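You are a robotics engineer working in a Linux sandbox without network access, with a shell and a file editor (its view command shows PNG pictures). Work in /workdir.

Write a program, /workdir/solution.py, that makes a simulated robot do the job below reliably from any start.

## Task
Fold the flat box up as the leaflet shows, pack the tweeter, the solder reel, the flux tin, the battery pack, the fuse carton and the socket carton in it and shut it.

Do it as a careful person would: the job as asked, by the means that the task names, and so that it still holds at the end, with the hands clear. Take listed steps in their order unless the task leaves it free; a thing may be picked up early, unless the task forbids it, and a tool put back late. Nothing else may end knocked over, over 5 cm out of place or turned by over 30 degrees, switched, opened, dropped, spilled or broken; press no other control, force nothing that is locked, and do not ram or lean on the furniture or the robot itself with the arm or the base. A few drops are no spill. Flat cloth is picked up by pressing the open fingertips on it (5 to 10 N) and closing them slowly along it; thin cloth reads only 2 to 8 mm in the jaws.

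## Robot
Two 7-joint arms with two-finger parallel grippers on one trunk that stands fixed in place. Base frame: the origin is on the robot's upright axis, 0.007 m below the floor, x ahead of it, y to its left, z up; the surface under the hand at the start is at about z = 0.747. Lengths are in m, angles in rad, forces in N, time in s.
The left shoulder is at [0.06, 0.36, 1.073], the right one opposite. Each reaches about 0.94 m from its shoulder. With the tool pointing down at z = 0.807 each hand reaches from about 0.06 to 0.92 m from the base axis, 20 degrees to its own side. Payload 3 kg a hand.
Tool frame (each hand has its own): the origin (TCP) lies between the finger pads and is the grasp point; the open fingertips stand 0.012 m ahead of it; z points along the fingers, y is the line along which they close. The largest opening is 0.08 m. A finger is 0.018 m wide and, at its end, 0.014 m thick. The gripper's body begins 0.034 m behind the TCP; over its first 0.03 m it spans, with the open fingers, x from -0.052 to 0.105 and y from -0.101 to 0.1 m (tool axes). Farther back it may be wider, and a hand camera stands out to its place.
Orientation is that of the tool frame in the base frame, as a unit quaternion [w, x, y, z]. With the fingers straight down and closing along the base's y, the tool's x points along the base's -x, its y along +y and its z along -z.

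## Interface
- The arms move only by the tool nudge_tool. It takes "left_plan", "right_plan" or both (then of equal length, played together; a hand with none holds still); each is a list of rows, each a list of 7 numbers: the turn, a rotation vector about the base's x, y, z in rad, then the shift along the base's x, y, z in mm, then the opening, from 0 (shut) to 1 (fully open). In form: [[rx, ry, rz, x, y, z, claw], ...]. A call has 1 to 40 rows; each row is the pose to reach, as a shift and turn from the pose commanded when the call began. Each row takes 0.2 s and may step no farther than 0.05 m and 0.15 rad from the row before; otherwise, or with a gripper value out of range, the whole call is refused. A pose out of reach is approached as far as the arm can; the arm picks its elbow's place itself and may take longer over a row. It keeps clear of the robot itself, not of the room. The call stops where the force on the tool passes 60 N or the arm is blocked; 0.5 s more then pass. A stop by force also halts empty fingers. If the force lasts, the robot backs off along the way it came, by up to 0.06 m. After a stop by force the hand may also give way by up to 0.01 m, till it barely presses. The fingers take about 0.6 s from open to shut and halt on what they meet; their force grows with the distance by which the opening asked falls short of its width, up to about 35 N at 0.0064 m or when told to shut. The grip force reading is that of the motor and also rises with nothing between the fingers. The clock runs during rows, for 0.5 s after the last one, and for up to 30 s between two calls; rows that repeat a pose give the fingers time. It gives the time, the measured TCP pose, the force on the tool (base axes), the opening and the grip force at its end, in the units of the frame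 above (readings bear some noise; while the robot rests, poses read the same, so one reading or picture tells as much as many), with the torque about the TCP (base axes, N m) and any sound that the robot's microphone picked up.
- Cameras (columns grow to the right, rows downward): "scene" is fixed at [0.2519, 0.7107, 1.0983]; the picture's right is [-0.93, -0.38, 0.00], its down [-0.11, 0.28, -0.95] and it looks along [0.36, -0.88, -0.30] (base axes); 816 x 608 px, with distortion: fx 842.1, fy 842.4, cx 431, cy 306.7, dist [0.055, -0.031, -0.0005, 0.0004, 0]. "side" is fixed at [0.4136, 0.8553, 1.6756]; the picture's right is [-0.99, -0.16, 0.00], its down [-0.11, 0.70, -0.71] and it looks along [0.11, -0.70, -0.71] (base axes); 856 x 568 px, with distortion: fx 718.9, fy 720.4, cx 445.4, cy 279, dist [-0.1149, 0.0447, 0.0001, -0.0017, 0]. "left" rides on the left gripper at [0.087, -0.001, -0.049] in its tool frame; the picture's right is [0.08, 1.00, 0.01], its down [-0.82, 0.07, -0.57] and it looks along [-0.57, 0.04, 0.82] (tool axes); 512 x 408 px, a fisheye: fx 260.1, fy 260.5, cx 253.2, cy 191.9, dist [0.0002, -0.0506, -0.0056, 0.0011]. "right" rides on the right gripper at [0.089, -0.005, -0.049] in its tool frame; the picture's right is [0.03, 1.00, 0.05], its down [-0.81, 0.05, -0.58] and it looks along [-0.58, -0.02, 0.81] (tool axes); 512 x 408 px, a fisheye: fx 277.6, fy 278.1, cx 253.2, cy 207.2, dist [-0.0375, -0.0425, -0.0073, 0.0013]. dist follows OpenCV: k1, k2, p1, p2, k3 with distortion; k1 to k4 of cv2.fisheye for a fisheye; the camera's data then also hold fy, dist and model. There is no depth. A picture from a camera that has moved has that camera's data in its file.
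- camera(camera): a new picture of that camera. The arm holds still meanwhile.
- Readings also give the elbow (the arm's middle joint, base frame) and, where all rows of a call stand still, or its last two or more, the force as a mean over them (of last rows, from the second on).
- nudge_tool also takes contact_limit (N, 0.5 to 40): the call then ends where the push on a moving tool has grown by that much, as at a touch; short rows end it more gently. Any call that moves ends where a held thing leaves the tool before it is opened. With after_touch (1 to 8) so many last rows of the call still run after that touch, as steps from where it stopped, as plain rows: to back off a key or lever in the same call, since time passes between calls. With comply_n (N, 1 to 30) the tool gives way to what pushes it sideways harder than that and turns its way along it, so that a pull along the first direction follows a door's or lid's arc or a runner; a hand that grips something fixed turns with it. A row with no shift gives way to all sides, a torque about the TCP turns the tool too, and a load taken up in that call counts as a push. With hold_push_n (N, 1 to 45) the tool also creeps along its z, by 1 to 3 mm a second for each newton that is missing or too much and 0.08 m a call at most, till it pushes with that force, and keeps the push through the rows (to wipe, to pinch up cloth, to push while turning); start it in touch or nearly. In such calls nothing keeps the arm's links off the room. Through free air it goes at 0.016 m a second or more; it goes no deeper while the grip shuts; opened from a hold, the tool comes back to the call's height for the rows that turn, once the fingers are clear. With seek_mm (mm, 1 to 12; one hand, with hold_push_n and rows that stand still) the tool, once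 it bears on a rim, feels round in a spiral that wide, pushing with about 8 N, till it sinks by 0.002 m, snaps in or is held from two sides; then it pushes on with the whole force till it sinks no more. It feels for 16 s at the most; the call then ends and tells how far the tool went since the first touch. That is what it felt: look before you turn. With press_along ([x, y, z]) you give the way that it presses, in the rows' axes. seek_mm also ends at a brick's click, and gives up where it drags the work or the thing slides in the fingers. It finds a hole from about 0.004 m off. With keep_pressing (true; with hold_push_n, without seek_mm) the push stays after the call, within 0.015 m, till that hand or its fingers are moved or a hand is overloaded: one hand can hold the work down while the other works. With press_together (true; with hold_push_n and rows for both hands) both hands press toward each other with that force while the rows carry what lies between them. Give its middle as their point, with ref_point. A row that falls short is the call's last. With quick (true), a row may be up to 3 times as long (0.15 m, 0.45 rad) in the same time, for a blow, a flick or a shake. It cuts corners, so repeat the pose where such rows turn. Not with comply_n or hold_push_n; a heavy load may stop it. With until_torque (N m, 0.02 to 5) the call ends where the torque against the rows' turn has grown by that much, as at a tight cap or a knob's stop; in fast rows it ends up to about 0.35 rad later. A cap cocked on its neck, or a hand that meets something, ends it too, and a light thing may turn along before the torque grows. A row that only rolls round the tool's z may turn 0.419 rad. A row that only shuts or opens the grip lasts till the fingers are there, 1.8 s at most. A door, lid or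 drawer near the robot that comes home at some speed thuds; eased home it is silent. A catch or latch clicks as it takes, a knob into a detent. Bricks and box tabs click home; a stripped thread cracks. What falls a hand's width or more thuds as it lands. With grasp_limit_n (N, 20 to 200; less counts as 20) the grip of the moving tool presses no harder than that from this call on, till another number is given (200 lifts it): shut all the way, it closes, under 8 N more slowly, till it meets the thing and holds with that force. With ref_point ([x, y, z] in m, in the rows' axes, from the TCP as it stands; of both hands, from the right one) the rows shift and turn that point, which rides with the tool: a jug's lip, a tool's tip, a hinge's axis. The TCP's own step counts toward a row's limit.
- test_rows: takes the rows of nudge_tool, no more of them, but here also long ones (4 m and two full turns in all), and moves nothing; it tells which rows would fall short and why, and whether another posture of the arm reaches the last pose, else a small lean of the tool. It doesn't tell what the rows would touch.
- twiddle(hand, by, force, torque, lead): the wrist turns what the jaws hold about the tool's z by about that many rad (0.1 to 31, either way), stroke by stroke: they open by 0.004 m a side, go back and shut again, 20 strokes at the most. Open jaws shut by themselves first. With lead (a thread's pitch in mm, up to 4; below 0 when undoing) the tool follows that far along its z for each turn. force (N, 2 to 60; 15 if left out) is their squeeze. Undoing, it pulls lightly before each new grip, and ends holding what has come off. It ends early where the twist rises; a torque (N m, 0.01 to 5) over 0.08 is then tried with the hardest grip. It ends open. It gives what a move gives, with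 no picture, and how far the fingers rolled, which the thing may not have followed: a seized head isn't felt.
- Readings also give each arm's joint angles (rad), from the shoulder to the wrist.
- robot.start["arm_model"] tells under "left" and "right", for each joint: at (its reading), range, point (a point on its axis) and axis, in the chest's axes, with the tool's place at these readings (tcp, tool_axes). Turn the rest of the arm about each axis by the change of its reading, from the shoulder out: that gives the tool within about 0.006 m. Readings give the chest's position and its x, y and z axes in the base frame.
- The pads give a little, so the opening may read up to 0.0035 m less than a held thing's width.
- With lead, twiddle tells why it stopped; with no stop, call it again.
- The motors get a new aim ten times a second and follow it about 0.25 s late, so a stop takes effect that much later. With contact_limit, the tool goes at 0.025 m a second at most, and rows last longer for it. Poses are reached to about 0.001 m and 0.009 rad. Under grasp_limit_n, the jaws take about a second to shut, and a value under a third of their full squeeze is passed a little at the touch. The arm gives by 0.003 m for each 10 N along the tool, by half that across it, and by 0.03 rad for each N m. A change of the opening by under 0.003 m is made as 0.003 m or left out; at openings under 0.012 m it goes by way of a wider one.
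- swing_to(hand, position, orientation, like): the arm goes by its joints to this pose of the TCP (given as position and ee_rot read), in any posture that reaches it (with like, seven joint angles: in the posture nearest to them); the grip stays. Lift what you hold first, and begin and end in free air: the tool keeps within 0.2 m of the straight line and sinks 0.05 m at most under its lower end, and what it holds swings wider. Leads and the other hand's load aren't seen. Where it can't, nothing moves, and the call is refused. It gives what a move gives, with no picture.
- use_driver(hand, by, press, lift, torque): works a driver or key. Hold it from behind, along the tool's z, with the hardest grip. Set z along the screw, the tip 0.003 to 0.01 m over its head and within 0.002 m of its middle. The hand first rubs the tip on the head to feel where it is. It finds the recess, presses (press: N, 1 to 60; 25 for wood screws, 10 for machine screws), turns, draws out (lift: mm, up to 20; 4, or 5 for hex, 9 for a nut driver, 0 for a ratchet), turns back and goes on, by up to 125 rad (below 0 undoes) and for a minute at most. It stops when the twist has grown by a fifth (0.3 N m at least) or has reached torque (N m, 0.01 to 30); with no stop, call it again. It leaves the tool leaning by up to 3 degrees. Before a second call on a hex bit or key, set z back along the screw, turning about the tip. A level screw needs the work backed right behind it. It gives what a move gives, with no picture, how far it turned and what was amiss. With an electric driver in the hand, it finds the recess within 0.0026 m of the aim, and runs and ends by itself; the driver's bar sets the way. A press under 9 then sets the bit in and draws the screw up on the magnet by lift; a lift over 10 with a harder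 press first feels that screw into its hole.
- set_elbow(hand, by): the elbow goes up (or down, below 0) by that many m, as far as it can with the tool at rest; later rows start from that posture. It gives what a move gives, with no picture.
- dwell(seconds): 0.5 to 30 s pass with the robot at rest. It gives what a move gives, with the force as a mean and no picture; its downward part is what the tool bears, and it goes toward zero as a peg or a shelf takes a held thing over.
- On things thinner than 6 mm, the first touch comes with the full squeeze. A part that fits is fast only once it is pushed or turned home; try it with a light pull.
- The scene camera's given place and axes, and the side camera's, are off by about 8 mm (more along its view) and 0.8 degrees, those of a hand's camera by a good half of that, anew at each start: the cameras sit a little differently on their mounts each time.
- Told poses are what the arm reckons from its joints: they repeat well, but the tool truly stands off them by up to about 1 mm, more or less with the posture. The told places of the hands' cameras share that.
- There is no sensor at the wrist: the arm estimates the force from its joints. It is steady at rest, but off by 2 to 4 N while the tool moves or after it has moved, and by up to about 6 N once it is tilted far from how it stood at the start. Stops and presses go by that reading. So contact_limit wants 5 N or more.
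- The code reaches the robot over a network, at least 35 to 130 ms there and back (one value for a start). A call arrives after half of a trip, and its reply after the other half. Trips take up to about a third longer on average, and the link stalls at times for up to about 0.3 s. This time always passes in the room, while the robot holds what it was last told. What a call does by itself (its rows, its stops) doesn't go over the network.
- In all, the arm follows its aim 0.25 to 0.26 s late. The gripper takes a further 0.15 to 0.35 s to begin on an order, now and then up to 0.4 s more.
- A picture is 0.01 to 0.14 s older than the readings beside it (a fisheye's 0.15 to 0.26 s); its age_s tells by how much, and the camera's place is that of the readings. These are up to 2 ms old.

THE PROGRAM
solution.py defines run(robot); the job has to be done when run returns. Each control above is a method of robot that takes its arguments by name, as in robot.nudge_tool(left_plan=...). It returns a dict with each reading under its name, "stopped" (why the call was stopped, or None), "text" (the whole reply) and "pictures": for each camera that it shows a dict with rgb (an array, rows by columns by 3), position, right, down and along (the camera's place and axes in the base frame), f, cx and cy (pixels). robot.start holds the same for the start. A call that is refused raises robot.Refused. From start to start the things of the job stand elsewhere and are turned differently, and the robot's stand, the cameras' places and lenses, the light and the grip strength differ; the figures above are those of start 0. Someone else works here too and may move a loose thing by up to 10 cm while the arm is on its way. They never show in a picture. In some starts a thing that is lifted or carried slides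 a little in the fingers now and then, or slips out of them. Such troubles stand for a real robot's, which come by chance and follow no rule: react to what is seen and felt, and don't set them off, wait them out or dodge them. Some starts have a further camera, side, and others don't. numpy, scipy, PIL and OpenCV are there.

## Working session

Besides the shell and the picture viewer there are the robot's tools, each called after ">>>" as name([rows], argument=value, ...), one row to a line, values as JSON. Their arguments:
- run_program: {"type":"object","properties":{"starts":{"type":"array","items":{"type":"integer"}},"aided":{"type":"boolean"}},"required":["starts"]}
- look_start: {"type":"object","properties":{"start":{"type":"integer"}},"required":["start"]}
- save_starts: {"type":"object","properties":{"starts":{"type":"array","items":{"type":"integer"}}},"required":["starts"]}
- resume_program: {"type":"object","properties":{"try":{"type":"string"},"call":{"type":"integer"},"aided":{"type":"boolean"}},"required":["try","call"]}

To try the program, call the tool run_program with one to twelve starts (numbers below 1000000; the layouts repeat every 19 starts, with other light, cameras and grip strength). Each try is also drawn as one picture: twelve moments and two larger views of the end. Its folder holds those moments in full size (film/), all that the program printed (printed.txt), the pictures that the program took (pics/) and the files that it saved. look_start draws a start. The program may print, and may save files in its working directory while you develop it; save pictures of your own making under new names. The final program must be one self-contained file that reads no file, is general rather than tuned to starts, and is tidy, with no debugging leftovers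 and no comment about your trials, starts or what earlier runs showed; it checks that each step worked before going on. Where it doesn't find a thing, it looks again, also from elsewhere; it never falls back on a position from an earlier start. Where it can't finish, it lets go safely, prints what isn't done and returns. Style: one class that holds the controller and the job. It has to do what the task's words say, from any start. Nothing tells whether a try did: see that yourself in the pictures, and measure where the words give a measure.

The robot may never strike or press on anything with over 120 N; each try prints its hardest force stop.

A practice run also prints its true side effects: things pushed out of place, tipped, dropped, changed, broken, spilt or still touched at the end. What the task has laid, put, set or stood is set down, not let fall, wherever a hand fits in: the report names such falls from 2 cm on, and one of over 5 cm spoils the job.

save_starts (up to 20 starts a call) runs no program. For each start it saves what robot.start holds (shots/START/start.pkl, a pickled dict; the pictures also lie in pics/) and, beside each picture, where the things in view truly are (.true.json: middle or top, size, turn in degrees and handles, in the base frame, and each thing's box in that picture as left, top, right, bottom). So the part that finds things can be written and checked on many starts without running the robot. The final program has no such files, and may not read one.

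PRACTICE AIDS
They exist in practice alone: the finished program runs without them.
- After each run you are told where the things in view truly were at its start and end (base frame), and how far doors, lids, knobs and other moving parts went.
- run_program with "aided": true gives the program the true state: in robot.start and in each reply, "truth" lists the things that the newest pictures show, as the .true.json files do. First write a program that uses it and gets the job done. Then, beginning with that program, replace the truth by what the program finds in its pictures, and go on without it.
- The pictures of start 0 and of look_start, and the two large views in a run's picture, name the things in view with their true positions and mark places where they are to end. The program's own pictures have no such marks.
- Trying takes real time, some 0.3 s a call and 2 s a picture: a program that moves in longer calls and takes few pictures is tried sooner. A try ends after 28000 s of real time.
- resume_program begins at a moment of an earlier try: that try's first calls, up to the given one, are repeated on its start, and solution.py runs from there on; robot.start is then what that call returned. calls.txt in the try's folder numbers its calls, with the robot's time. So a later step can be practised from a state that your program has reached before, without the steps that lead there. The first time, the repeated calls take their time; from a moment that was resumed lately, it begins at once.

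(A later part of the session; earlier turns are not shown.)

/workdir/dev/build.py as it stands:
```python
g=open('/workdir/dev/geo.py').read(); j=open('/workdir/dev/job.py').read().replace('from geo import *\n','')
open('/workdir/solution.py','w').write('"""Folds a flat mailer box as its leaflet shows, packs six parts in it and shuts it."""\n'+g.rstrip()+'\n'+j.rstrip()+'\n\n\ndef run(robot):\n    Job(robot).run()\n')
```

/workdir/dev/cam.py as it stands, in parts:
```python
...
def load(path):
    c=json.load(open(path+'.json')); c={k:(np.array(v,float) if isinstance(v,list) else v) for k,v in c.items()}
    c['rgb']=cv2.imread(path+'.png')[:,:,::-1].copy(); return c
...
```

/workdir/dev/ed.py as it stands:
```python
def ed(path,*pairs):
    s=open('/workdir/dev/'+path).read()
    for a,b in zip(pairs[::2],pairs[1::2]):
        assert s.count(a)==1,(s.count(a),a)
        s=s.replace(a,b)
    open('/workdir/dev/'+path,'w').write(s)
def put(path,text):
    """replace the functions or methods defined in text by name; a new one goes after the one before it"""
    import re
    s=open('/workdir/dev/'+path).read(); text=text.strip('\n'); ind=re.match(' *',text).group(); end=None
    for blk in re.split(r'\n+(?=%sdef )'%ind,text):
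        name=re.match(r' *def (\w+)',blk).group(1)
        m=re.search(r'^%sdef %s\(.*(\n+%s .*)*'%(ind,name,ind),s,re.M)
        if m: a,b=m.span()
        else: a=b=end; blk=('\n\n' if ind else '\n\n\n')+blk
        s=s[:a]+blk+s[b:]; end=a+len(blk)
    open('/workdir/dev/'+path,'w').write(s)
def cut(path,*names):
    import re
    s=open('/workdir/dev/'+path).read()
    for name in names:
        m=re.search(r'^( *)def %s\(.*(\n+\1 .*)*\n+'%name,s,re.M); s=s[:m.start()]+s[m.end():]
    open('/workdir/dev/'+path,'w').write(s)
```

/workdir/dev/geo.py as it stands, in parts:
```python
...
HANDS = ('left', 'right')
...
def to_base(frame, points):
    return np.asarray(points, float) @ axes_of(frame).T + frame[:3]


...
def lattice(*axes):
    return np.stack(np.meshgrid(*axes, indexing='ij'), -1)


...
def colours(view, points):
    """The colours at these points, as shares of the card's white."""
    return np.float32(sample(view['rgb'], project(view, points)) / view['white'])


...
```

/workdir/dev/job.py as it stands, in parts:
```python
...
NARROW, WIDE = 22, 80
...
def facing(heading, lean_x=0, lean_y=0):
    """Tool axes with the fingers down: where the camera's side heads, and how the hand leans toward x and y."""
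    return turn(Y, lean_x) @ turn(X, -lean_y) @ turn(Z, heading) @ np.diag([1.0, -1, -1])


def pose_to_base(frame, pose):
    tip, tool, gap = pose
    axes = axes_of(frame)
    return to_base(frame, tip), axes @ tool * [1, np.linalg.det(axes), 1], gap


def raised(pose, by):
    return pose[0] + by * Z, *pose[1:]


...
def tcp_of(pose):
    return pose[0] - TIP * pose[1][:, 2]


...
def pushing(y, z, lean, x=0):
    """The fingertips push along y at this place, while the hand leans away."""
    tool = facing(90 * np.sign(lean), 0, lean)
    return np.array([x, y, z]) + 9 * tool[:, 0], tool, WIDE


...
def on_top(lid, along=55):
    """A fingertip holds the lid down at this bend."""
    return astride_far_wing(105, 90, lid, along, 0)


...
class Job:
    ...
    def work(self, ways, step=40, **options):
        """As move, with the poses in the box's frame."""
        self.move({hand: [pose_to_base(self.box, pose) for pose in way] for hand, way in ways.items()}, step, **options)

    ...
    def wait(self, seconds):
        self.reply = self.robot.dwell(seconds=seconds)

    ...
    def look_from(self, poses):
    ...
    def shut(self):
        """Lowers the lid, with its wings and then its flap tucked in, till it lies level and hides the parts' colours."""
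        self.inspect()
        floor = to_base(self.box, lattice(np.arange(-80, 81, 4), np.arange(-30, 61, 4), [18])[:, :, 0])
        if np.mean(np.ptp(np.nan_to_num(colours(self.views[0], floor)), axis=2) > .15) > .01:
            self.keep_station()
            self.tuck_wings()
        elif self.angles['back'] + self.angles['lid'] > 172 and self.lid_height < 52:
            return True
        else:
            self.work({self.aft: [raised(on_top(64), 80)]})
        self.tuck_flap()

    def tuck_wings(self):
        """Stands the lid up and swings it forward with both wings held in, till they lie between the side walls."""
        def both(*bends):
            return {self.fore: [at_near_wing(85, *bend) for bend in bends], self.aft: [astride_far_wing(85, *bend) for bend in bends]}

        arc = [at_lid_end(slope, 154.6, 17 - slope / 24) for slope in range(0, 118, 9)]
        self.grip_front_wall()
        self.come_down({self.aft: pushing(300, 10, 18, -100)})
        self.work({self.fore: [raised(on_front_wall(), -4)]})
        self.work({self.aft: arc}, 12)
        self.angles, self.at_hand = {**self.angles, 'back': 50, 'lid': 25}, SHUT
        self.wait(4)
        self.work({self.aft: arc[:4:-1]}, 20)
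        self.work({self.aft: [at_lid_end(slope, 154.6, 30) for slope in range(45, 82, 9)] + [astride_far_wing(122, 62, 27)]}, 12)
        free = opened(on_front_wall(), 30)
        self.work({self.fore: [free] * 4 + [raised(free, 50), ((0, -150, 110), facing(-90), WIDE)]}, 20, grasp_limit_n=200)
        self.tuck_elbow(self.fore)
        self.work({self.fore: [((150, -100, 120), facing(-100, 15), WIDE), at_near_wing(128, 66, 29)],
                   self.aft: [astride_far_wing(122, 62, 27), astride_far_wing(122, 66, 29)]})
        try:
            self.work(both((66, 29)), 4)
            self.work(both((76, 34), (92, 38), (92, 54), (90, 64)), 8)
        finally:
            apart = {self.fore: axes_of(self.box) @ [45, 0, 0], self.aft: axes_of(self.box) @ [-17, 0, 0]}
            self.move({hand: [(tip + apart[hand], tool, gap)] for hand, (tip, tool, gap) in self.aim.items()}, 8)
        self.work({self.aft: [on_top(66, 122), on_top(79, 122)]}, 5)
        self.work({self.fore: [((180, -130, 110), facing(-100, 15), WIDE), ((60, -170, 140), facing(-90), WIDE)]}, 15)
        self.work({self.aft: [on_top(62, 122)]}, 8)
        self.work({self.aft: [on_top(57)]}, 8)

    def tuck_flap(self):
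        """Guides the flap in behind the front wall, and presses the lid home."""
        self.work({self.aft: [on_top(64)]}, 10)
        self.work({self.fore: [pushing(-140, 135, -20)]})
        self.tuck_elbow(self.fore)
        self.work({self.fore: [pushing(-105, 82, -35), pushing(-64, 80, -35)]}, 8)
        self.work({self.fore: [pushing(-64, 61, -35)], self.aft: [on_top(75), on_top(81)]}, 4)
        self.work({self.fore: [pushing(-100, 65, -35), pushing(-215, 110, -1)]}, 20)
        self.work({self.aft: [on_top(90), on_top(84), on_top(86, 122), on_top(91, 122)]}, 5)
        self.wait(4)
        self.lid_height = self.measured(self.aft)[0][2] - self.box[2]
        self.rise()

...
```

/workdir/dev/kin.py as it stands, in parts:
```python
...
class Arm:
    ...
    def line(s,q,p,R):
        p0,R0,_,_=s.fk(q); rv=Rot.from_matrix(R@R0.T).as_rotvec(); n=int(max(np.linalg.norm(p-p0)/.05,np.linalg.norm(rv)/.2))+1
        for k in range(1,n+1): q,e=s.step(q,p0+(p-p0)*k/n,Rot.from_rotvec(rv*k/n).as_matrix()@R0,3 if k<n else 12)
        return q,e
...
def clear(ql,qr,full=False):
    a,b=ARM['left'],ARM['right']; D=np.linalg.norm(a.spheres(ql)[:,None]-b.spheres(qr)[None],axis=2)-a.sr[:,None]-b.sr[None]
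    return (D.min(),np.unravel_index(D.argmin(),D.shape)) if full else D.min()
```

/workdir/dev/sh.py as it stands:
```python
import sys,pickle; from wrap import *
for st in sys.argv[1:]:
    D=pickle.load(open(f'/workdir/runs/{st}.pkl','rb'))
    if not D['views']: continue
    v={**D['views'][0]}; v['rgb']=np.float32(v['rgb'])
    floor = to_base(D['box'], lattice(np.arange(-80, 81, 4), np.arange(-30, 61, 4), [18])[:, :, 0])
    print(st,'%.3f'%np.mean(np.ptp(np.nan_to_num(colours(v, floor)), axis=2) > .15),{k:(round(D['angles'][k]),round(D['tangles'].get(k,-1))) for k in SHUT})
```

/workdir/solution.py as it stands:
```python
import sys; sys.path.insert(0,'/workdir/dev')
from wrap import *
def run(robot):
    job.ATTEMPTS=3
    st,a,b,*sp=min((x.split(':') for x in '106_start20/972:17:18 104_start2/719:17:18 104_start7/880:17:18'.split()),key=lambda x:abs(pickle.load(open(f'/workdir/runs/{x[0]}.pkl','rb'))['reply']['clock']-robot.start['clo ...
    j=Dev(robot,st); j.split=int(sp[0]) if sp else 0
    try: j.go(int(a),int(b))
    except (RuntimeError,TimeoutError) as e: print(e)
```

```bash
cd /workdir/dev; python - <<'E'
from ed import *
ed('job.py',"""        self.work({self.aft: [on_top(66, 122), on_top(79, 122)]}, 5)
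        self.work({self.fore: [((180, -130, 110), facing(-100, 15), WIDE), ((60, -170, 140), facing(-90), WIDE)]}, 15)
        self.work({self.aft: [on_top(62, 122)]}, 8)
        self.work({self.aft: [on_top(57)]}, 8)
""","""        self.work({self.aft: [on_top(66, 122), on_top(79, 122)]}, 5)
        self.wait(4)
        self.work({self.aft: [on_top(62, 122), on_top(57)]}, 8)
        self.work({self.fore: [((140, -130, 90), facing(-90), WIDE)]}, 20)
""",
"np.arange(-30, 61, 4), [18])","np.arange(36, 65, 4), [18])","axis=2) > .15) > .01:","axis=2) > .15) > .04:",
"        floor = to_base(self.box, lattice","        back_row = to_base(self.box, lattice","colours(self.views[0], floor)","colours(self.views[0], back_row)")
E
sed -i 's/np.arange(-30, 61, 4)/np.arange(36, 65, 4)/' sh.py; python sh.py 110_start20/{1013,1026} 106_start20/{972,1009,1050,1065} 108_start20/{1010,1023,1060} 104_start2/{719,752} 104_start7/{880,912} 104_start11/{1105,1139} | cut -c1-64
```

```text
110_start20/1013 0.000 {'back': (73, 81), 'lid': (78, 63), 'flap
110_start20/1026 0.000 {'back': (84, 84), 'lid': (73, 73), 'flap
106_start20/972 0.256 {'back': (-2, 6), 'lid': (14, 4), 'flap': 
106_start20/1009 0.280 {'back': (45, 46), 'lid': (28, 28), 'flap
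106_start20/1050 0.000 {'back': (85, 85), 'lid': (67, 66), 'flap
106_start20/1065 0.000 {'back': (85, 88), 'lid': (95, 93), 'flap
108_start20/1010 0.043 {'back': (48, 49), 'lid': (41, 42), 'flap
108_start20/1023 0.256 {'back': (70, 47), 'lid': (97, 42), 'flap
108_start20/1060 0.046 {'back': (77, 76), 'lid': (56, 58), 'flap
104_start2/719 0.274 {'back': (2, 6), 'lid': (10, 5), 'flap': (8
104_start2/752 0.000 {'back': (88, 90), 'lid': (88, 92), 'flap':
104_start7/880 0.296 {'back': (3, 6), 'lid': (8, 4), 'flap': (94
104_start7/912 0.000 {'back': (85, 88), 'lid': (90, 94), 'flap':
104_start11/1105 0.265 {'back': (3, 6), 'lid': (9, 4), 'flap': (
104_start11/1139 0.000 {'back': (89, 90), 'lid': (88, 91), 'flap
```

>>> resume_program(try="106_start20", call=972, aided=true)

```text
start 20: the program ran to its end; ended at 1788 s after 43 calls; force stops 0; side effects: none; picture: runs/111_start20/film.png
truly, at the start (base frame, m): flat box middle [0.558, 0.194, 0.75], turned 145.0 degrees; tweeter middle [0.531, -0.247, 0.758], turned -88.0 degrees; flat box inside top [0.557, 0.193, 0.751], turned 145.0 degrees; solder reel middle [0.562, 0.428, 0.758], turned -79.0 degrees; flux tin middle [0.453, -0.296, 0.757], turned -30.0 degrees; battery pack middle [0.378, 0.327, 0.756], turned 62.0 degrees; fuse carton middle [0.639, 0.432, 0.758], turned -68.0 degrees; socket carton middle [0.649, -0.369, 0.758], turned 143.0 degrees; flat box right front ear middle [0.521, 0.35, 0.75], turned to -0.0 degrees (shut 90.0, open 0.0); flat box right side middle [0.46, 0.262, 0.75], turned to 0.0 degrees (shut 90.0, open 0.0); flat box front wall middle [0.617, 0.28, 0.75], turned to -0.0 degrees (shut 90.0, open 0.0); flat box wall top middle [0.632, 0.301, 0.75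], turned to -0.0 degrees (shut 90.0, open 0.0); flat box inner wall middle [0.646, 0.322, 0.75], turned to 0.0 degrees (shut 90.0, open 0.0); blue jack plug middle [0.513, 0.538, 0.755], turned 147.0 degrees; flat box left lid wing middle [0.53, -0.037, 0.75], turned to 0.0 degrees (shut 90.0, open 0.0); flat box right back ear middle [0.401, 0.177, 0.75], turned to 0.0 degrees (shut 90.0, open 0.0)
truly, at the end (base frame, m): flat box middle [0.566, 0.032, 0.75], turned -173.0 degrees; tweeter middle [0.571, -0.013, 0.761], turned -91.0 degrees; flat box inside top [0.566, 0.03, 0.751], turned -173.0 degrees; solder reel middle [0.619, -0.003, 0.761], turned -118.0 degrees; flux tin middle [0.521, -0.017, 0.76], turned -16.0 degrees; battery pack middle [0.562, 0.053, 0.759], turned 7.0 degrees; fuse carton middle [0.505, 0.045, 0.761], turned -173.0 degrees; socket carton middle [0.622, 0.057, 0.761], turned -173.0 degrees; flat box wall top middle [0.557, 0.11, 0.795], turned to 83.1 degrees (shut 90.0, open 0.0); flat box lid flap middle [0.558, 0.102, 0.774], turned to 93.9 degrees (shut 90.0, open 0.0); flat box front wall middle [0.556, 0.113, 0.772], turned to 89.4 degrees (shut 90.0, open 0.0); flat box inner wall middle [0.557, 0.106, 0.773], turned to 95.9 degrees (shut 90.0, open 0.0); flat box lid middle [0.566, 0.027, 0.794], turned to 90.3 degrees (shut 90.0, open 0.0); flat box right lid wing middle [0.474, 0.019, 0.776], turned to 87.6 degrees (shut 90.0, open 0.0); flat box right side middle [0.47, 0.021, 0.772], turned to 89.8 degrees (shut 90.0, open 0.0); flat box left lid wing middle [0.658, 0.041, 0.776], turned to 87.5 degrees (shut 90.0, open 0.0)
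truly, parts that move: flat box right front ear turns from 90 (shut) to 0 (open) degrees: -0 at the start, -0 to -0 on the way, -0 at the end; flat box right side turns from 90 (shut) to 0 (open) degrees: 0 at the start, 0 to 90.4 on the way, 89.8 at the end; flat box front wall turns from 90 (shut) to 0 (open) degrees: -0 at the start, -0 to 89.5 on the way, 89.4 at the end; flat box wall top turns from 90 (shut) to 0 (open) degrees: -0 at the start, -0 to 83.8 on the way, 83.1 at the end; flat box inner wall turns from 90 (shut) to 0 (open) degrees: 0 at the start, 0 to 96.8 on the way, 95.9 at the end; flat box left lid wing turns from 90 (shut) to 0 (open) degrees: 0 at the start, 0 to 99.4 on the way, 87.5 at the end; flat box right back ear turns from 90 (shut) to 0 (open) degrees: 0 at the start, 0 to 92.6 on the way, 90.3 at the end; flat box lid flap turns from 90 (shut) to 0 (open) degrees: 94.1 at the start, 93.7 to 104.3 on the way, 93.9 at the end
```

```bash
cd /workdir/dev; ./F 111_start20 995 2200 | cut -c1-200 | grep -v -E 'hover'
```

```text
995 tuck_wings:895 l[177 62 140] f[-1 -2 0] r[-86 89 164] f[1 2 1] b[0 -2 1] y1 ba=76
996 tuck_wings:898 l[138 62 140] f[10 -5 0] g79 r[-52 91 164] f[-11 3 -1] b[3 -9 1] y-1 w-=93 ba=73 w+=112
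997 tuck_wings:899 l[141 -48 67] f[14 -11 -2] g78 r[-55 -18 99] f[-15 7 6] b[-2 4 3] y5 t2 s+=90 w-=99 ba=85 li=67 w+=94
998 tuck_wings:902 l[181 -46 67] f[-2 0 -1] r[-64 -23 92] f[0 -2 1] b[-8 5 1] y3 w-=87 ba=89 li=65 w+=88
999 tuck_wings:903 r[-66 -29 77] f[0 2 11] b[-10 2 1] y3 li=76
1000 tuck_wings:904 r[-66 -29 77] f[0 2 11] b[-10 2 1] y3
1001 tuck_wings:905 r[-65 45 78] f[0 -1 1] b[-9 3 1] y3 ba=83 li=67
1002 tuck_wings:906 l[140 -129 90] f[1 0 -2] b[-9 3 1] y3 be+=90
1003 tuck_flap:910 r[-65 41 73] f[0 -1 3] b[-9 3 1] y3 be-=89 li=72
1004 tuck_flap:911 l[0 -148 132] f[0 0 -1] b[-9 3 1] y3
1006 tuck_flap:913 l[0 -71 75] f[0 -2 -2] b[-9 3 1] y3 fl=96
1007 tuck_flap:914 l[0 -71 56] f[-2 -1 -4] r[-65 37 60] f[2 1 7] b[-11 3 1] y3 ba=86 li=82 fl=104
1008 tuck_flap:915 l[0 -224 110] f[1 -1 -1] b[-11 4 1] y3 li=84 fl=94
1009 tuck_flap:916 r[-65 -31 47] f[0 0 2] b[-10 -30 1] y1 ba=90 li=90
1010 tuck_flap:917 b[-10 -30 1] y1
1011 rise:265 l[0 -224 110] f[0 -2 -1] r[-65 -31 110] f[-1 1 1] b[-10 -30 1] y1
```

```bash
cd /workdir/dev; python - <<'E'
from ed import *
ed('job.py',"""        back_row = to_base(self.box, lattice(np.arange(-80, 81, 4), np.arange(36, 65, 4), [18])[:, :, 0])
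        if np.mean(np.ptp(np.nan_to_num(colours(self.views[0], back_row)), axis=2) > .15) > .04:
""","""        view, = self.look_from({self.fore: pose_to_base(self.box, ((0, -20, 245), facing(-60), WIDE))})
        floor = to_base(self.box, lattice(np.arange(-80, 81, 4), np.arange(0, 61, 4), [18])[:, :, 0])
        if np.mean(np.ptp(np.nan_to_num(colours(view, floor)), axis=2) > .15) > .02:
""","on_top(90), on_top(84), on_top(86, 122), on_top(91, 122)","on_top(90), on_top(76), on_top(80, 122), on_top(91, 122)")
E
cat > ex.py <<'E'
from wrap import *; import kin
for st in ('106_start20/972','104_start2/719','104_start7/880','104_start11/1105'):
  D=pickle.load(open(f'/workdir/runs/{st}.pkl','rb')); box=D['box']; h=D['fore']
  Q={k:np.array(D['reply'][k+'_joint angles']) for k in HANDS}; o=[round(1000*kin.clear(*Q.values()))]
  for y in (-60,-40,-20,0):
    p=pose_to_base(box,((0,y,245),facing(-60),80)); Q[h],e=kin.ARM[h].line(Q[h],tcp_of(p)/1000,p[1]); o.append(round(1000*kin.clear(*Q.values())))
  print(st,h,box,o)
E
python ex.py
```

```text
106_start20/972 left [559.4   1.1 748.6 185.9] [198, 134, 115, 95, 76]
104_start2/719 left [562.2  29.9 738.2 181.9] [191, 126, 112, 97, 82]
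104_start7/880 left [539.5  31.4 741.  180.8] [190, 127, 113, 98, 84]
104_start11/1105 left [509.6  30.6 732.6 176.8] [191, 127, 112, 97, 82]
```

```bash
cd /workdir/dev; python build.py; python -c "import ast;ast.parse(open('/workdir/solution.py').read())"; wc /workdir/solution.py; cat driver.py
```

```text
 1386  8727 71648 /workdir/solution.py
import sys; sys.path.insert(0,'/workdir/dev')
from wrap import *
def run(robot):
    j=Dev(robot)
    try:
        j.go(0,1); print(j.bench,j.station); j.go(1)
    except (RuntimeError,TimeoutError) as e: print(e)
```

>>> run_program(starts=[23,25])

```text
start 23: the program ran to its end; ended at 1709 s after 859 calls; force stops 0; side effects: none; picture: runs/112_start23/film.png
truly, at the start (base frame, m): flat box middle [0.599, 0.006, 0.748], turned 143.0 degrees; tweeter middle [0.516, -0.364, 0.757], turned -143.0 degrees; flat box inside top [0.598, 0.005, 0.75], turned 143.0 degrees; solder reel middle [0.691, -0.284, 0.757], turned -146.0 degrees; flux tin middle [0.511, 0.28, 0.755], turned 34.0 degrees; battery pack middle [0.456, 0.167, 0.755], turned 127.0 degrees; fuse carton middle [0.423, -0.327, 0.756], turned 179.0 degrees; socket carton middle [0.8, 0.255, 0.757], turned 89.0 degrees; flat box right front ear middle [0.569, 0.164, 0.748], turned to -0.0 degrees (shut 90.0, open 0.0); flat box left lid wing middle [0.561, -0.224, 0.748], turned to 0.0 degrees (shut 90.0, open 0.0); flat box inner wall middle [0.693, 0.13, 0.748], turned to 0.0 degrees (shut 90.0, open 0.0); flat box lid flap middle [0.418, -0.231, 0.748], turned to 0.0 degrees (shut 90.0, open 0.0); flat box wall top middle [0.678, 0.11, 0.748], turned to -0.0 degrees (shut 90.0, open 0.0); flat box left back ear middle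 [0.631, -0.148, 0.748], turned to 0.0 degrees (shut 90.0, open 0.0); flat box lid middle [0.476, -0.155, 0.748], turned to 0.0 degrees (shut 90.0, open 0.0); green jack plug middle [0.566, 0.457, 0.754], turned 176.0 degrees
truly, at the end (base frame, m): flat box middle [0.56, 0.013, 0.748], turned 179.0 degrees; tweeter middle [0.559, -0.028, 0.76], turned -149.0 degrees; flat box inside top [0.56, 0.012, 0.75], turned 179.0 degrees; solder reel middle [0.606, -0.025, 0.76], turned 170.0 degrees; flux tin middle [0.509, -0.027, 0.758], turned 79.0 degrees; battery pack middle [0.56, 0.035, 0.758], turned 179.0 degrees; fuse carton middle [0.499, 0.036, 0.759], turned 179.0 degrees; socket carton middle [0.619, 0.034, 0.76], turned 179.0 degrees; flat box lid middle [0.559, 0.008, 0.79], turned to 92.8 degrees (shut 90.0, open 0.0); flat box wall top middle [0.561, 0.092, 0.793], turned to 86.5 degrees (shut 90.0, open 0.0); flat box inner wall middle [0.561, 0.088, 0.772], turned to 92.5 degrees (shut 90.0, open 0.0); flat box lid flap middle [0.561, 0.082, 0.768], turned to 94.1 degrees (shut 90.0, open 0.0); flat box front wall middle [0.561, 0.095, 0.771], turned to 89.4 degrees (shut 90.0, open 0.0); flat box left front ear middle [0.629, 0.09, 0.771], turned to 89.6 degrees (shut 90.0, open 0.0); flat box right front ear middle [0.493, 0.093, 0.771], turned to 89.6 degrees (shut 90.0, open 0.0); flat box left lid wing middle [0.652, 0.009, 0.773], turned to 87.6 degrees (shut 90.0, open 0.0)
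truly, parts that move: flat box right front ear turns from 90 (shut) to 0 (open) degrees: -0 at the start, -19.8 to 140.3 on the way, 89.6 at the end; flat box left lid wing turns from 90 (shut) to 0 (open) degrees: 0 at the start, 0 to 107.8 on the way, 87.6 at the end; flat box inner wall turns from 90 (shut) to 0 (open) degrees: 0 at the start, 0 to 109 on the way, 92.5 at the end; flat box lid flap turns from 90 (shut) to 0 (open) degrees: 0 at the start, 0 to 161.2 on the way, 94.1 at the end; flat box wall top turns from 90 (shut) to 0 (open) degrees: -0 at the start, -0 to 98.7 on the way, 86.5 at the end; flat box left back ear turns from 90 (shut) to 0 (open) degrees: 0 at the start, -16.7 to 157.5 on the way, 90.7 at the end; flat box lid turns from 90 (shut) to 0 (open) degrees: 0 at the start, -0.2 to 92.8 on the way, 92.8 at the end; flat box right lid wing turns from 90 (shut) to 0 (open) degrees: 0 at the start, 0 to 110.1 on the way, 87.6 at the end
Setback in shutting the lid: stopped in row 4 (left hand): the force on the tool changed by as much as was asked; the commanded pose now lies on the row's line, as far along as the tool got
The box is folded, packed and shut.

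start 25: the program ran to its end; ended at 1739 s after 943 calls; force stops 0; side effects: none; picture: runs/112_start25/film.png
truly, at the start (base frame, m): flat box middle [0.477, -0.091, 0.751], turned 160.0 degrees; tweeter middle [0.518, -0.49, 0.761], turned -19.0 degrees; flat box inside top [0.476, -0.092, 0.753], turned 160.0 degrees; solder reel middle [0.521, 0.14, 0.759], turned 51.0 degrees; flux tin middle [0.355, -0.452, 0.758], turned -35.0 degrees; battery pack middle [0.656, 0.144, 0.758], turned -45.0 degrees; fuse carton middle [0.471, 0.292, 0.759], turned -41.0 degrees; socket carton middle [0.631, -0.309, 0.76], turned 160.0 degrees; flat box left lid wing middle [0.508, -0.322, 0.751], turned to 0.0 degrees (shut 90.0, open 0.0); flat box left back ear middle [0.552, -0.229, 0.751], turned to 0.0 degrees (shut 90.0, open 0.0); flat box lid middle [0.406, -0.281, 0.751], turned to -0.0 degrees (shut 90.0, open 0.0); flat box back wall middle [0.441, -0.188, 0.751], turned to -0.0 degrees (shut 90.0, open 0.0); flat box left side middle [0.588, -0.132, 0.751], turned to 0.0 degrees (shut 90.0, open 0.0); flat box lid flap middle [0.374, -0.37, 0.751], turned to 0.0 degrees (shut 90.0, open 0.0); flat box inner wall middle [0.53, 0.055, 0.751], turned to 0.0 degrees (shut 90.0, open 0.0); flat box wall top middle [0.522, 0.032, 0.751], turned to -0.0 degrees (shut 90.0, open 0.0)
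truly, at the end (base frame, m): flat box middle [0.501, 0.065, 0.751], turned -179.0 degrees; flat box inside top [0.501, 0.063, 0.753], turned -179.0 degrees; solder reel middle [0.552, 0.031, 0.762], turned 46.0 degrees; flux tin middle [0.45, 0.028, 0.761], turned 24.0 degrees; battery pack middle [0.501, 0.086, 0.761], turned 0.0 degrees; fuse carton middle [0.44, 0.086, 0.762], turned 1.0 degrees; socket carton middle [0.56, 0.088, 0.763], turned 1.0 degrees; flat box lid middle [0.501, 0.058, 0.814], turned to 76.6 degrees (shut 90.0, open 0.0); flat box left lid wing middle [0.594, 0.066, 0.798], turned to 87.4 degrees (shut 90.0, open 0.0); flat box left back ear middle [0.574, -0.012, 0.774], turned to 91.2 degrees (shut 90.0, open 0.0); flat box back wall middle [0.502, -0.017, 0.774], turned to 90.0 degrees (shut 90.0, open 0.0); flat box left side middle [0.598, 0.066, 0.774], turned to 89.7 degrees (shut 90.0, open 0.0); flat box lid flap middle [0.5, 0.136, 0.814], turned to 92.9 degrees (shut 90.0, open 0.0); flat box wall top middle [0.5, 0.144, 0.796], turned to 94.8 degrees (shut 90.0, open 0.0); flat box right back ear middle [0.431, -0.013, 0.774], turned to 92.7 degrees (shut 90.0, open 0.0); flat box left front ear middle [0.568, 0.144, 0.774], turned to 89.6 degrees (shut 90.0, open 0.0)
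truly, parts that move: flat box left lid wing turns from 90 (shut) to 0 (open) degrees: 0 at the start, 0 to 104 on the way, 87.4 at the end; flat box left back ear turns from 90 (shut) to 0 (open) degrees: 0 at the start, -12.2 to 157.4 on the way, 91.2 at the end; flat box lid turns from 90 (shut) to 0 (open) degrees: -0 at the start, -0 to 76.6 on the way, 76.6 at the end; flat box back wall turns from 90 (shut) to 0 (open) degrees: -0 at the start, -0.2 to 90.6 on the way, 90 at the end; flat box left side turns from 90 (shut) to 0 (open) degrees: 0 at the start, 0 to 142.6 on the way, 89.7 at the end; flat box lid flap turns from 90 (shut) to 0 (open) degrees: 0 at the start, 0 to 158.7 on the way, 92.9 at the end; flat box inner wall turns from 90 (shut) to 0 (open) degrees: 0 at the start, 0 to 109.4 on the way, 84.3 at the end; flat box wall top turns from 90 (shut) to 0 (open) degrees: -0 at the start, -0 to 97.6 on the way, 94.8 at the end
Setback in shutting the lid: out of reach
Setback in shutting the lid: out of reach
Setback in shutting the lid: out of reach
Setback in shutting the lid: out of reach
Setback in shutting the lid: out of reach
Setback in shutting the lid: out of reach
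Gave up shutting the lid. Not done: shutting the lid
```

```bash
cd /workdir/runs/112_start25; ls; grep -n -i 'reach' calls.txt | cut -c1-330 | head; sed -n 2,3p calls.txt | cut -c1-300; cd ../112_start23; grep -n -i 'stop' calls.txt | cut -c1-200 | tail -3
```

```text
calls.txt
film
film.png
pics
printed.txt
solution.py
2 2.8 s nudge_tool
3 4.1 s swing_to
```

View /workdir/runs/112_start25/film.png

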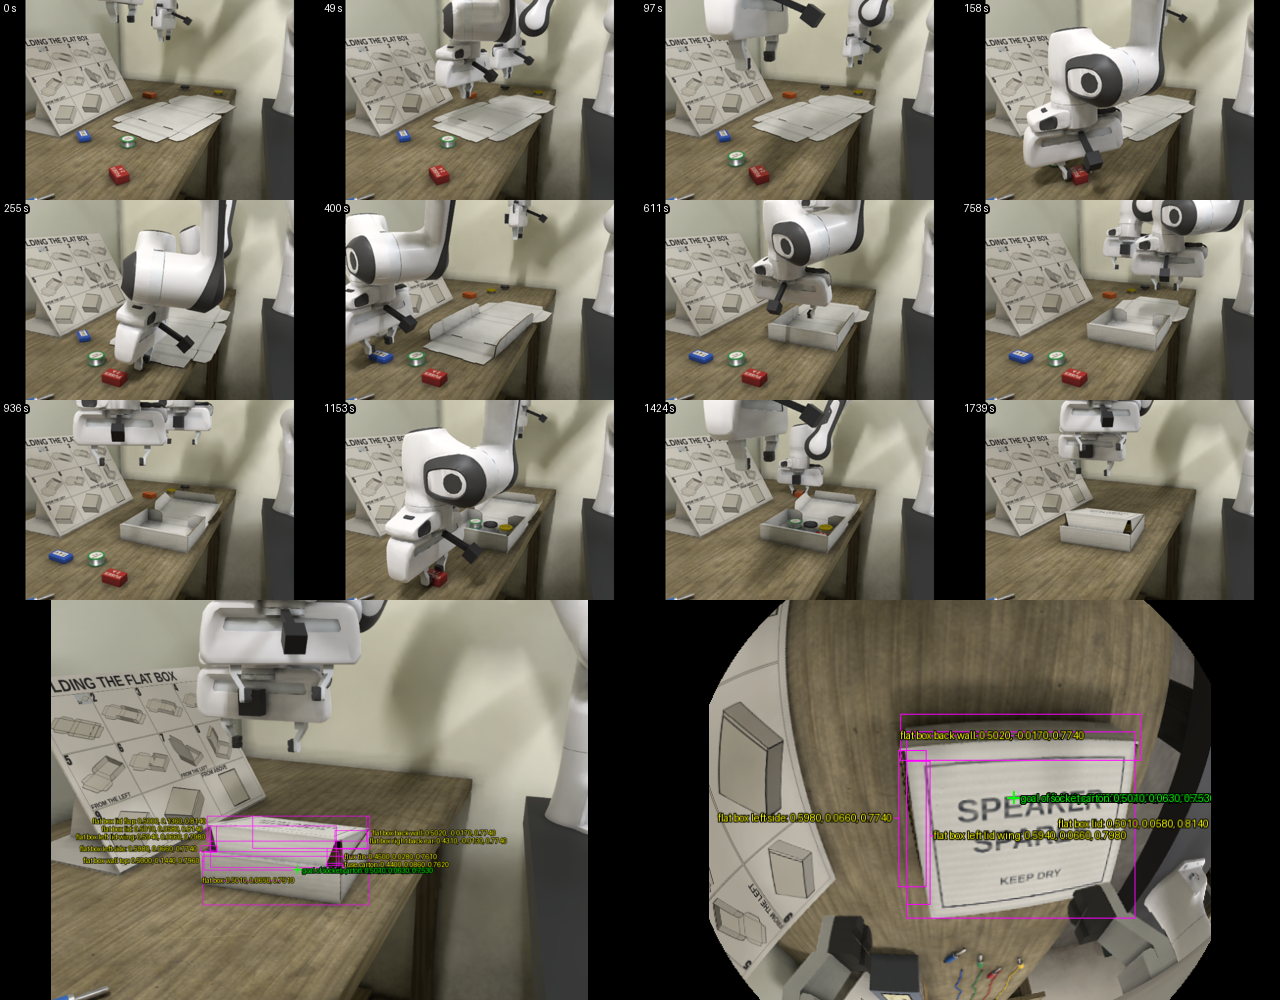

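```bash
cd /workdir/runs/112_start25; tail -75 calls.txt | awk '{printf "%s:%s:%s ", $1,$2,substr($4,1,3)}'; echo; ls pics | tail -8; cat pics/$(ls pics | grep json | tail -2 | head -1) | tr -d ' \n' | cut -c1-400
```

```text
862:1619.4:nud 863:1621.6:nud 864:1626.2:dwe 865:1629.6:nud 866:1631.1:nud 867:1631.9:nud 868:1633.2:nud 869:1634.9:swi 870:1636.8:swi 871:1640.3:nud 872:1642.3:nud 873:1644.6:nud 874:1650.0:nud 875:1654.5:dwe 876:1656.9:nud 877:1659.5:nud 878:1659.5:cam 879:1659.5:cam 880:1660.9:swi 881:1663.9:nud 882:1663.9:cam 883:1667.9:nud 884:1670.0:nud 885:1671.5:nud 886:1672.9:nud 887:1672.9:cam 888:1673.0:cam 889:1674.3:swi 890:1675.9:swi 891:1677.9:swi 892:1680.6:nud 893:1680.7:cam 894:1683.4:nud 895:1684.8:nud 896:1686.3:nud 897:1687.5:nud 898:1687.5:cam 899:1687.6:cam 900:1689.2:swi 901:1691.0:swi 902:1693.6:nud 903:1693.7:cam 904:1696.8:nud 905:1698.2:nud 906:1699.8:nud 907:1701.1:nud 908:1701.1:cam 909:1701.2:cam 910:1702.9:swi 911:1704.8:swi 912:1707.4:nud 913:1707.4:cam 914:1710.1:nud 915:1711.7:nud 916:1713.2:nud 917:1714.4:nud 918:1714.4:cam 919:1714.5:cam 920:1716.1:swi 921:1718.0:swi 922:1720.7:nud 923:1720.7:cam 924:1723.4:nud 925:1724.8:nud 926:1726.3:nud 927:1727.5:nud 928:1727.5:cam 929:1727.6:cam 930:1729.3:swi 931:1731.2:swi 932:1733.8:nud 933:1733.9:cam 934:1736.4:nud 935:1737.8:nud 936:1739.2:nud 
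983_left.json
983_left.png
989_left.json
989_left.png
990_right.json
990_right.png
994_left.json
994_left.png
{"position":[0.5633,-0.2585,1.0475],"right":[-0.9924,-0.0578,0.1092],"down":[0.0176,0.809,0.5874],"along":[-0.1223,0.5849,-0.8019],"f":268.5,"cx":260.5,"cy":215.9,"fy":269.0,"dist":[-0.0088,-0.0252,-0.0061,0.0011],"model":"fisheye","age_s":0.244}
```

```bash
cd /workdir/dev; python - <<'E'
from ed import *
ed('job.py',"""            self.work({self.aft: [raised(on_top(64), 80)]})
""","""            self.work({self.fore: [pushing(-160, 160, -20)]})
            self.work({self.aft: [raised(on_top(64), 80)]})
""")
E
cp driver.py ../solution.py
```

```text
(no output)
```

>>> run_program(starts=[23,25,27,31,32,33,34,35,36,37], aided=true)

```text
start 23: the program ran to its end; ended at 2607 s after 1191 calls; force stops 0; side effects: none; picture: runs/113_start23/film.png
truly, at the start (base frame, m): flat box middle [0.599, 0.006, 0.748], turned 143.0 degrees; tweeter middle [0.516, -0.364, 0.757], turned -143.0 degrees; flat box inside top [0.598, 0.005, 0.75], turned 143.0 degrees; solder reel middle [0.691, -0.284, 0.757], turned -146.0 degrees; flux tin middle [0.511, 0.28, 0.755], turned 34.0 degrees; battery pack middle [0.456, 0.167, 0.755], turned 127.0 degrees; fuse carton middle [0.423, -0.327, 0.756], turned 179.0 degrees; socket carton middle [0.8, 0.255, 0.757], turned 89.0 degrees; flat box right front ear middle [0.569, 0.164, 0.748], turned to -0.0 degrees (shut 90.0, open 0.0); flat box left lid wing middle [0.561, -0.224, 0.748], turned to 0.0 degrees (shut 90.0, open 0.0); flat box inner wall middle [0.693, 0.13, 0.748], turned to 0.0 degrees (shut 90.0, open 0.0); flat box lid flap middle [0.418, -0.231, 0.748], turned to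 0.0 degrees (shut 90.0, open 0.0); flat box wall top middle [0.678, 0.11, 0.748], turned to -0.0 degrees (shut 90.0, open 0.0); flat box left back ear middle [0.631, -0.148, 0.748], turned to 0.0 degrees (shut 90.0, open 0.0); flat box lid middle [0.476, -0.155, 0.748], turned to 0.0 degrees (shut 90.0, open 0.0); green jack plug middle [0.566, 0.457, 0.754], turned 176.0 degrees
truly, at the end (base frame, m): flat box middle [0.562, 0.022, 0.748], turned -179.0 degrees; tweeter middle [0.563, -0.019, 0.76], turned -146.0 degrees; flat box inside top [0.562, 0.02, 0.75], turned -179.0 degrees; solder reel middle [0.61, -0.014, 0.76], turned 172.0 degrees; flux tin middle [0.514, -0.019, 0.758], turned 82.0 degrees; battery pack middle [0.562, 0.045, 0.758], turned -179.0 degrees; fuse carton middle [0.5, 0.045, 0.759], turned -179.0 degrees; socket carton middle [0.624, 0.046, 0.76], turned -179.0 degrees; flat box lid middle [0.563, 0.017, 0.792], turned to 90.6 degrees (shut 90.0, open 0.0); flat box wall top middle [0.561, 0.1, 0.793], turned to 86.7 degrees (shut 90.0, open 0.0); flat box lid flap middle [0.561, 0.091, 0.773], turned to 94.7 degrees (shut 90.0, open 0.0); flat box inner wall middle [0.561, 0.096, 0.771], turned to 92.3 degrees (shut 90.0, open 0.0); flat box front wall middle [0.561, 0.103, 0.771], turned to 89.4 degrees (shut 90.0, open 0.0); flat box left lid wing middle [0.655, 0.022, 0.775], turned to 87.6 degrees (shut 90.0, open 0.0); flat box right lid wing middle [0.47, 0.017, 0.775], turned to 87.7 degrees (shut 90.0, open 0.0); flat box left front ear middle [0.629, 0.102, 0.771], turned to 89.6 degrees (shut 90.0, open 0.0)
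truly, parts that move: flat box right front ear turns from 90 (shut) to 0 (open) degrees: -0 at the start, -19.7 to 140.5 on the way, 89.6 at the end; flat box left lid wing turns from 90 (shut) to 0 (open) degrees: 0 at the start, 0 to 107.2 on the way, 87.6 at the end; flat box inner wall turns from 90 (shut) to 0 (open) degrees: 0 at the start, 0 to 109 on the way, 92.3 at the end; flat box lid flap turns from 90 (shut) to 0 (open) degrees: 0 at the start, 0 to 160.8 on the way, 94.7 at the end; flat box wall top turns from 90 (shut) to 0 (open) degrees: -0 at the start, -0 to 98.7 on the way, 86.7 at the end; flat box left back ear turns from 90 (shut) to 0 (open) degrees: 0 at the start, -16.6 to 157.9 on the way, 90 at the end; flat box lid turns from 90 (shut) to 0 (open) degrees: 0 at the start, -0.2 to 90.6 on the way, 90.6 at the end; flat box right lid wing turns from 90 (shut) to 0 (open) degrees: 0 at the start, 0 to 112.7 on the way, 87.7 at the end
[ 297.4 -591.7  746.7  174. ] [522.7  30.  746.7 174. ]
Setback in moving the fuse carton aside: stopped in row 4 (right hand): the held thing left the tool; the commanded pose is now the measured one
Setback in packing the fuse carton: stopped in row 3 (right hand): the held thing left the tool; the commanded pose is now the measured one
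Setback in packing the socket carton: stopped in row 3 (left hand): the held thing left the tool; the commanded pose is now the measured one
Setback in packing the socket carton: stopped in row 5 (left hand): the held thing left the tool; the commanded pose is now the measured one

start 25: the program ran to its end; ended at 1868 s after 1003 calls; force stops 2, the hardest at 94 N; side effects: none; picture: runs/113_start25/film.png
truly, at the start (base frame, m): flat box middle [0.477, -0.091, 0.751], turned 160.0 degrees; tweeter middle [0.518, -0.49, 0.761], turned -19.0 degrees; flat box inside top [0.476, -0.092, 0.753], turned 160.0 degrees; solder reel middle [0.521, 0.14, 0.759], turned 51.0 degrees; flux tin middle [0.355, -0.452, 0.758], turned -35.0 degrees; battery pack middle [0.656, 0.144, 0.758], turned -45.0 degrees; fuse carton middle [0.471, 0.292, 0.759], turned -41.0 degrees; socket carton middle [0.631, -0.309, 0.76], turned 160.0 degrees; flat box left lid wing middle [0.508, -0.322, 0.751], turned to 0.0 degrees (shut 90.0, open 0.0); flat box left back ear middle [0.552, -0.229, 0.751], turned to 0.0 degrees (shut 90.0, open 0.0); flat box lid middle [0.406, -0.281, 0.751], turned to -0.0 degrees (shut 90.0, open 0.0); flat box back wall middle [0.441, -0.188, 0.751], turned to -0.0 degrees (shut 90.0, open 0.0); flat box left side middle [0.588, -0.132, 0.751], turned to 0.0 degrees (shut 90.0, open 0.0); flat box lid flap middle [0.374, -0.37, 0.751], turned to 0.0 degrees (shut 90.0, open 0.0); flat box inner wall middle [0.53, 0.055, 0.751], turned to 0.0 degrees (shut 90.0, open 0.0); flat box wall top middle [0.522, 0.032, 0.751], turned to -0.0 degrees (shut 90.0, open 0.0)
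truly, at the end (base frame, m): flat box middle [0.509, 0.054, 0.751], turned 175.0 degrees; tweeter middle [0.504, 0.019, 0.764], turned 19.0 degrees; flat box inside top [0.509, 0.052, 0.753], turned 175.0 degrees; solder reel middle [0.559, 0.025, 0.762], turned 42.0 degrees; flux tin middle [0.459, 0.048, 0.761], turned 57.0 degrees; battery pack middle [0.514, 0.074, 0.761], turned -6.0 degrees; fuse carton middle [0.451, 0.086, 0.762], turned -5.0 degrees; socket carton middle [0.57, 0.07, 0.763], turned -5.0 degrees; flat box wall top middle [0.516, 0.132, 0.796], turned to 91.0 degrees (shut 90.0, open 0.0); flat box inner wall middle [0.516, 0.128, 0.774], turned to 88.0 degrees (shut 90.0, open 0.0); flat box front wall middle [0.516, 0.135, 0.774], turned to 89.4 degrees (shut 90.0, open 0.0); flat box right front ear middle [0.448, 0.138, 0.773], turned to 89.6 degrees (shut 90.0, open 0.0); flat box left front ear middle [0.583, 0.126, 0.773], turned to 89.6 degrees (shut 90.0, open 0.0); flat box lid flap middle [0.495, -0.114, 0.924], turned to 84.7 degrees (shut 90.0, open 0.0); flat box right side middle [0.413, 0.062, 0.774], turned to 90.6 degrees (shut 90.0, open 0.0); flat box left side middle [0.605, 0.046, 0.774], turned to 91.2 degrees (shut 90.0, open 0.0)
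truly, parts that move: flat box left lid wing turns from 90 (shut) to 0 (open) degrees: 0 at the start, 0 to 105.1 on the way, 67.8 at the end; flat box left back ear turns from 90 (shut) to 0 (open) degrees: 0 at the start, -11.5 to 157.9 on the way, 91.5 at the end; flat box lid turns from 90 (shut) to 0 (open) degrees: -0 at the start, -0 to 61.4 on the way, 30.1 at the end; flat box back wall turns from 90 (shut) to 0 (open) degrees: -0 at the start, -0.1 to 77.4 on the way, 56.1 at the end; flat box left side turns from 90 (shut) to 0 (open) degrees: 0 at the start, 0 to 142.3 on the way, 91.2 at the end; flat box lid flap turns from 90 (shut) to 0 (open) degrees: 0 at the start, 0 to 158.3 on the way, 84.7 at the end; flat box inner wall turns from 90 (shut) to 0 (open) degrees: 0 at the start, 0 to 106.7 on the way, 88 at the end; flat box wall top turns from 90 (shut) to 0 (open) degrees: -0 at the start, -0 to 98.4 on the way, 91 at the end
[ 286.4 -583.6  749.6  176. ] [429.3  30.  749.6 176. ]
Setback in moving the flux tin aside: the flux tin was missed
Setback in shutting the lid: stopped in row 20 (left hand): the force on the tool passed its limit at 94 N (the readings are from after the stop); the commanded pose is now the measured one
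Setback in shutting the lid: stopped in row 20 (left hand): the force on the tool passed its limit at 66 N (the readings are from after the stop); the commanded pose is now the measured one
Setback in shutting the lid: stopped in row 2 (left hand): the force on the tool changed by as much as was asked; the commanded pose now lies on the row's line, as far along as the tool got
Setback in shutting the lid: stopped in row 3 (left hand): the force on the tool changed by as much as was asked; the commanded pose now lies on the row's line, as far along as the tool got
Setback in shutting the lid: stopped in row 2 (left hand): the force on the tool changed by as much as was asked; the commanded pose now lies on the row's line, as far along as the tool got
Setback in shutting the lid: stopped in row 3 (left hand): the force on the tool changed by as much as was asked; the commanded pose now lies on the row's line, as far along as the tool got
Setback in shutting the lid: stopped in row 3 (left hand): the force on the tool changed by as much as was asked; the commanded pose now lies on the row's line, as far along as the tool got
shutting the lid

start 27: the program ran to its end; ended at 1653 s after 928 calls; force stops 0; side effects: none; picture: runs/113_start27/film.png
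truly, at the start (base frame, m): flat box middle [0.703, -0.104, 0.742], turned 169.0 degrees; tweeter middle [0.631, 0.235, 0.752], turned 167.0 degrees; flat box inside top [0.703, -0.105, 0.744], turned 169.0 degrees; solder reel middle [0.512, -0.144, 0.75], turned -46.0 degrees; flux tin middle [0.809, 0.163, 0.75], turned -119.0 degrees; battery pack middle [0.541, 0.021, 0.749], turned 165.0 degrees; fuse carton middle [0.91, -0.404, 0.751], turned -100.0 degrees; socket carton middle [0.65, -0.462, 0.751], turned -39.0 degrees; flat box right lid wing middle [0.558, -0.287, 0.742], turned to 0.0 degrees (shut 90.0, open 0.0); flat box right front ear middle [0.606, 0.023, 0.742], turned to -0.0 degrees (shut 90.0, open 0.0); flat box lid middle [0.666, -0.304, 0.742], turned to 0.0 degrees (shut 90.0, open 0.0); flat box right back ear middle [0.567, -0.184, 0.742], turned to 0.0 degrees (shut 90.0, open 0.0); flat box back wall middle [0.684, -0.206, 0.742], turned to -0.0 degrees (shut 90.0, open 0.0); flat box lid flap middle [0.649, -0.397, 0.742], turned to 0.0 degrees (shut 90.0, open 0.0); flat box inner wall middle [0.732, 0.049, 0.742], turned to 0.0 degrees (shut 90.0, open 0.0); flat box wall top middle [0.727, 0.024, 0.742], turned to -0.0 degrees (shut 90.0, open 0.0)
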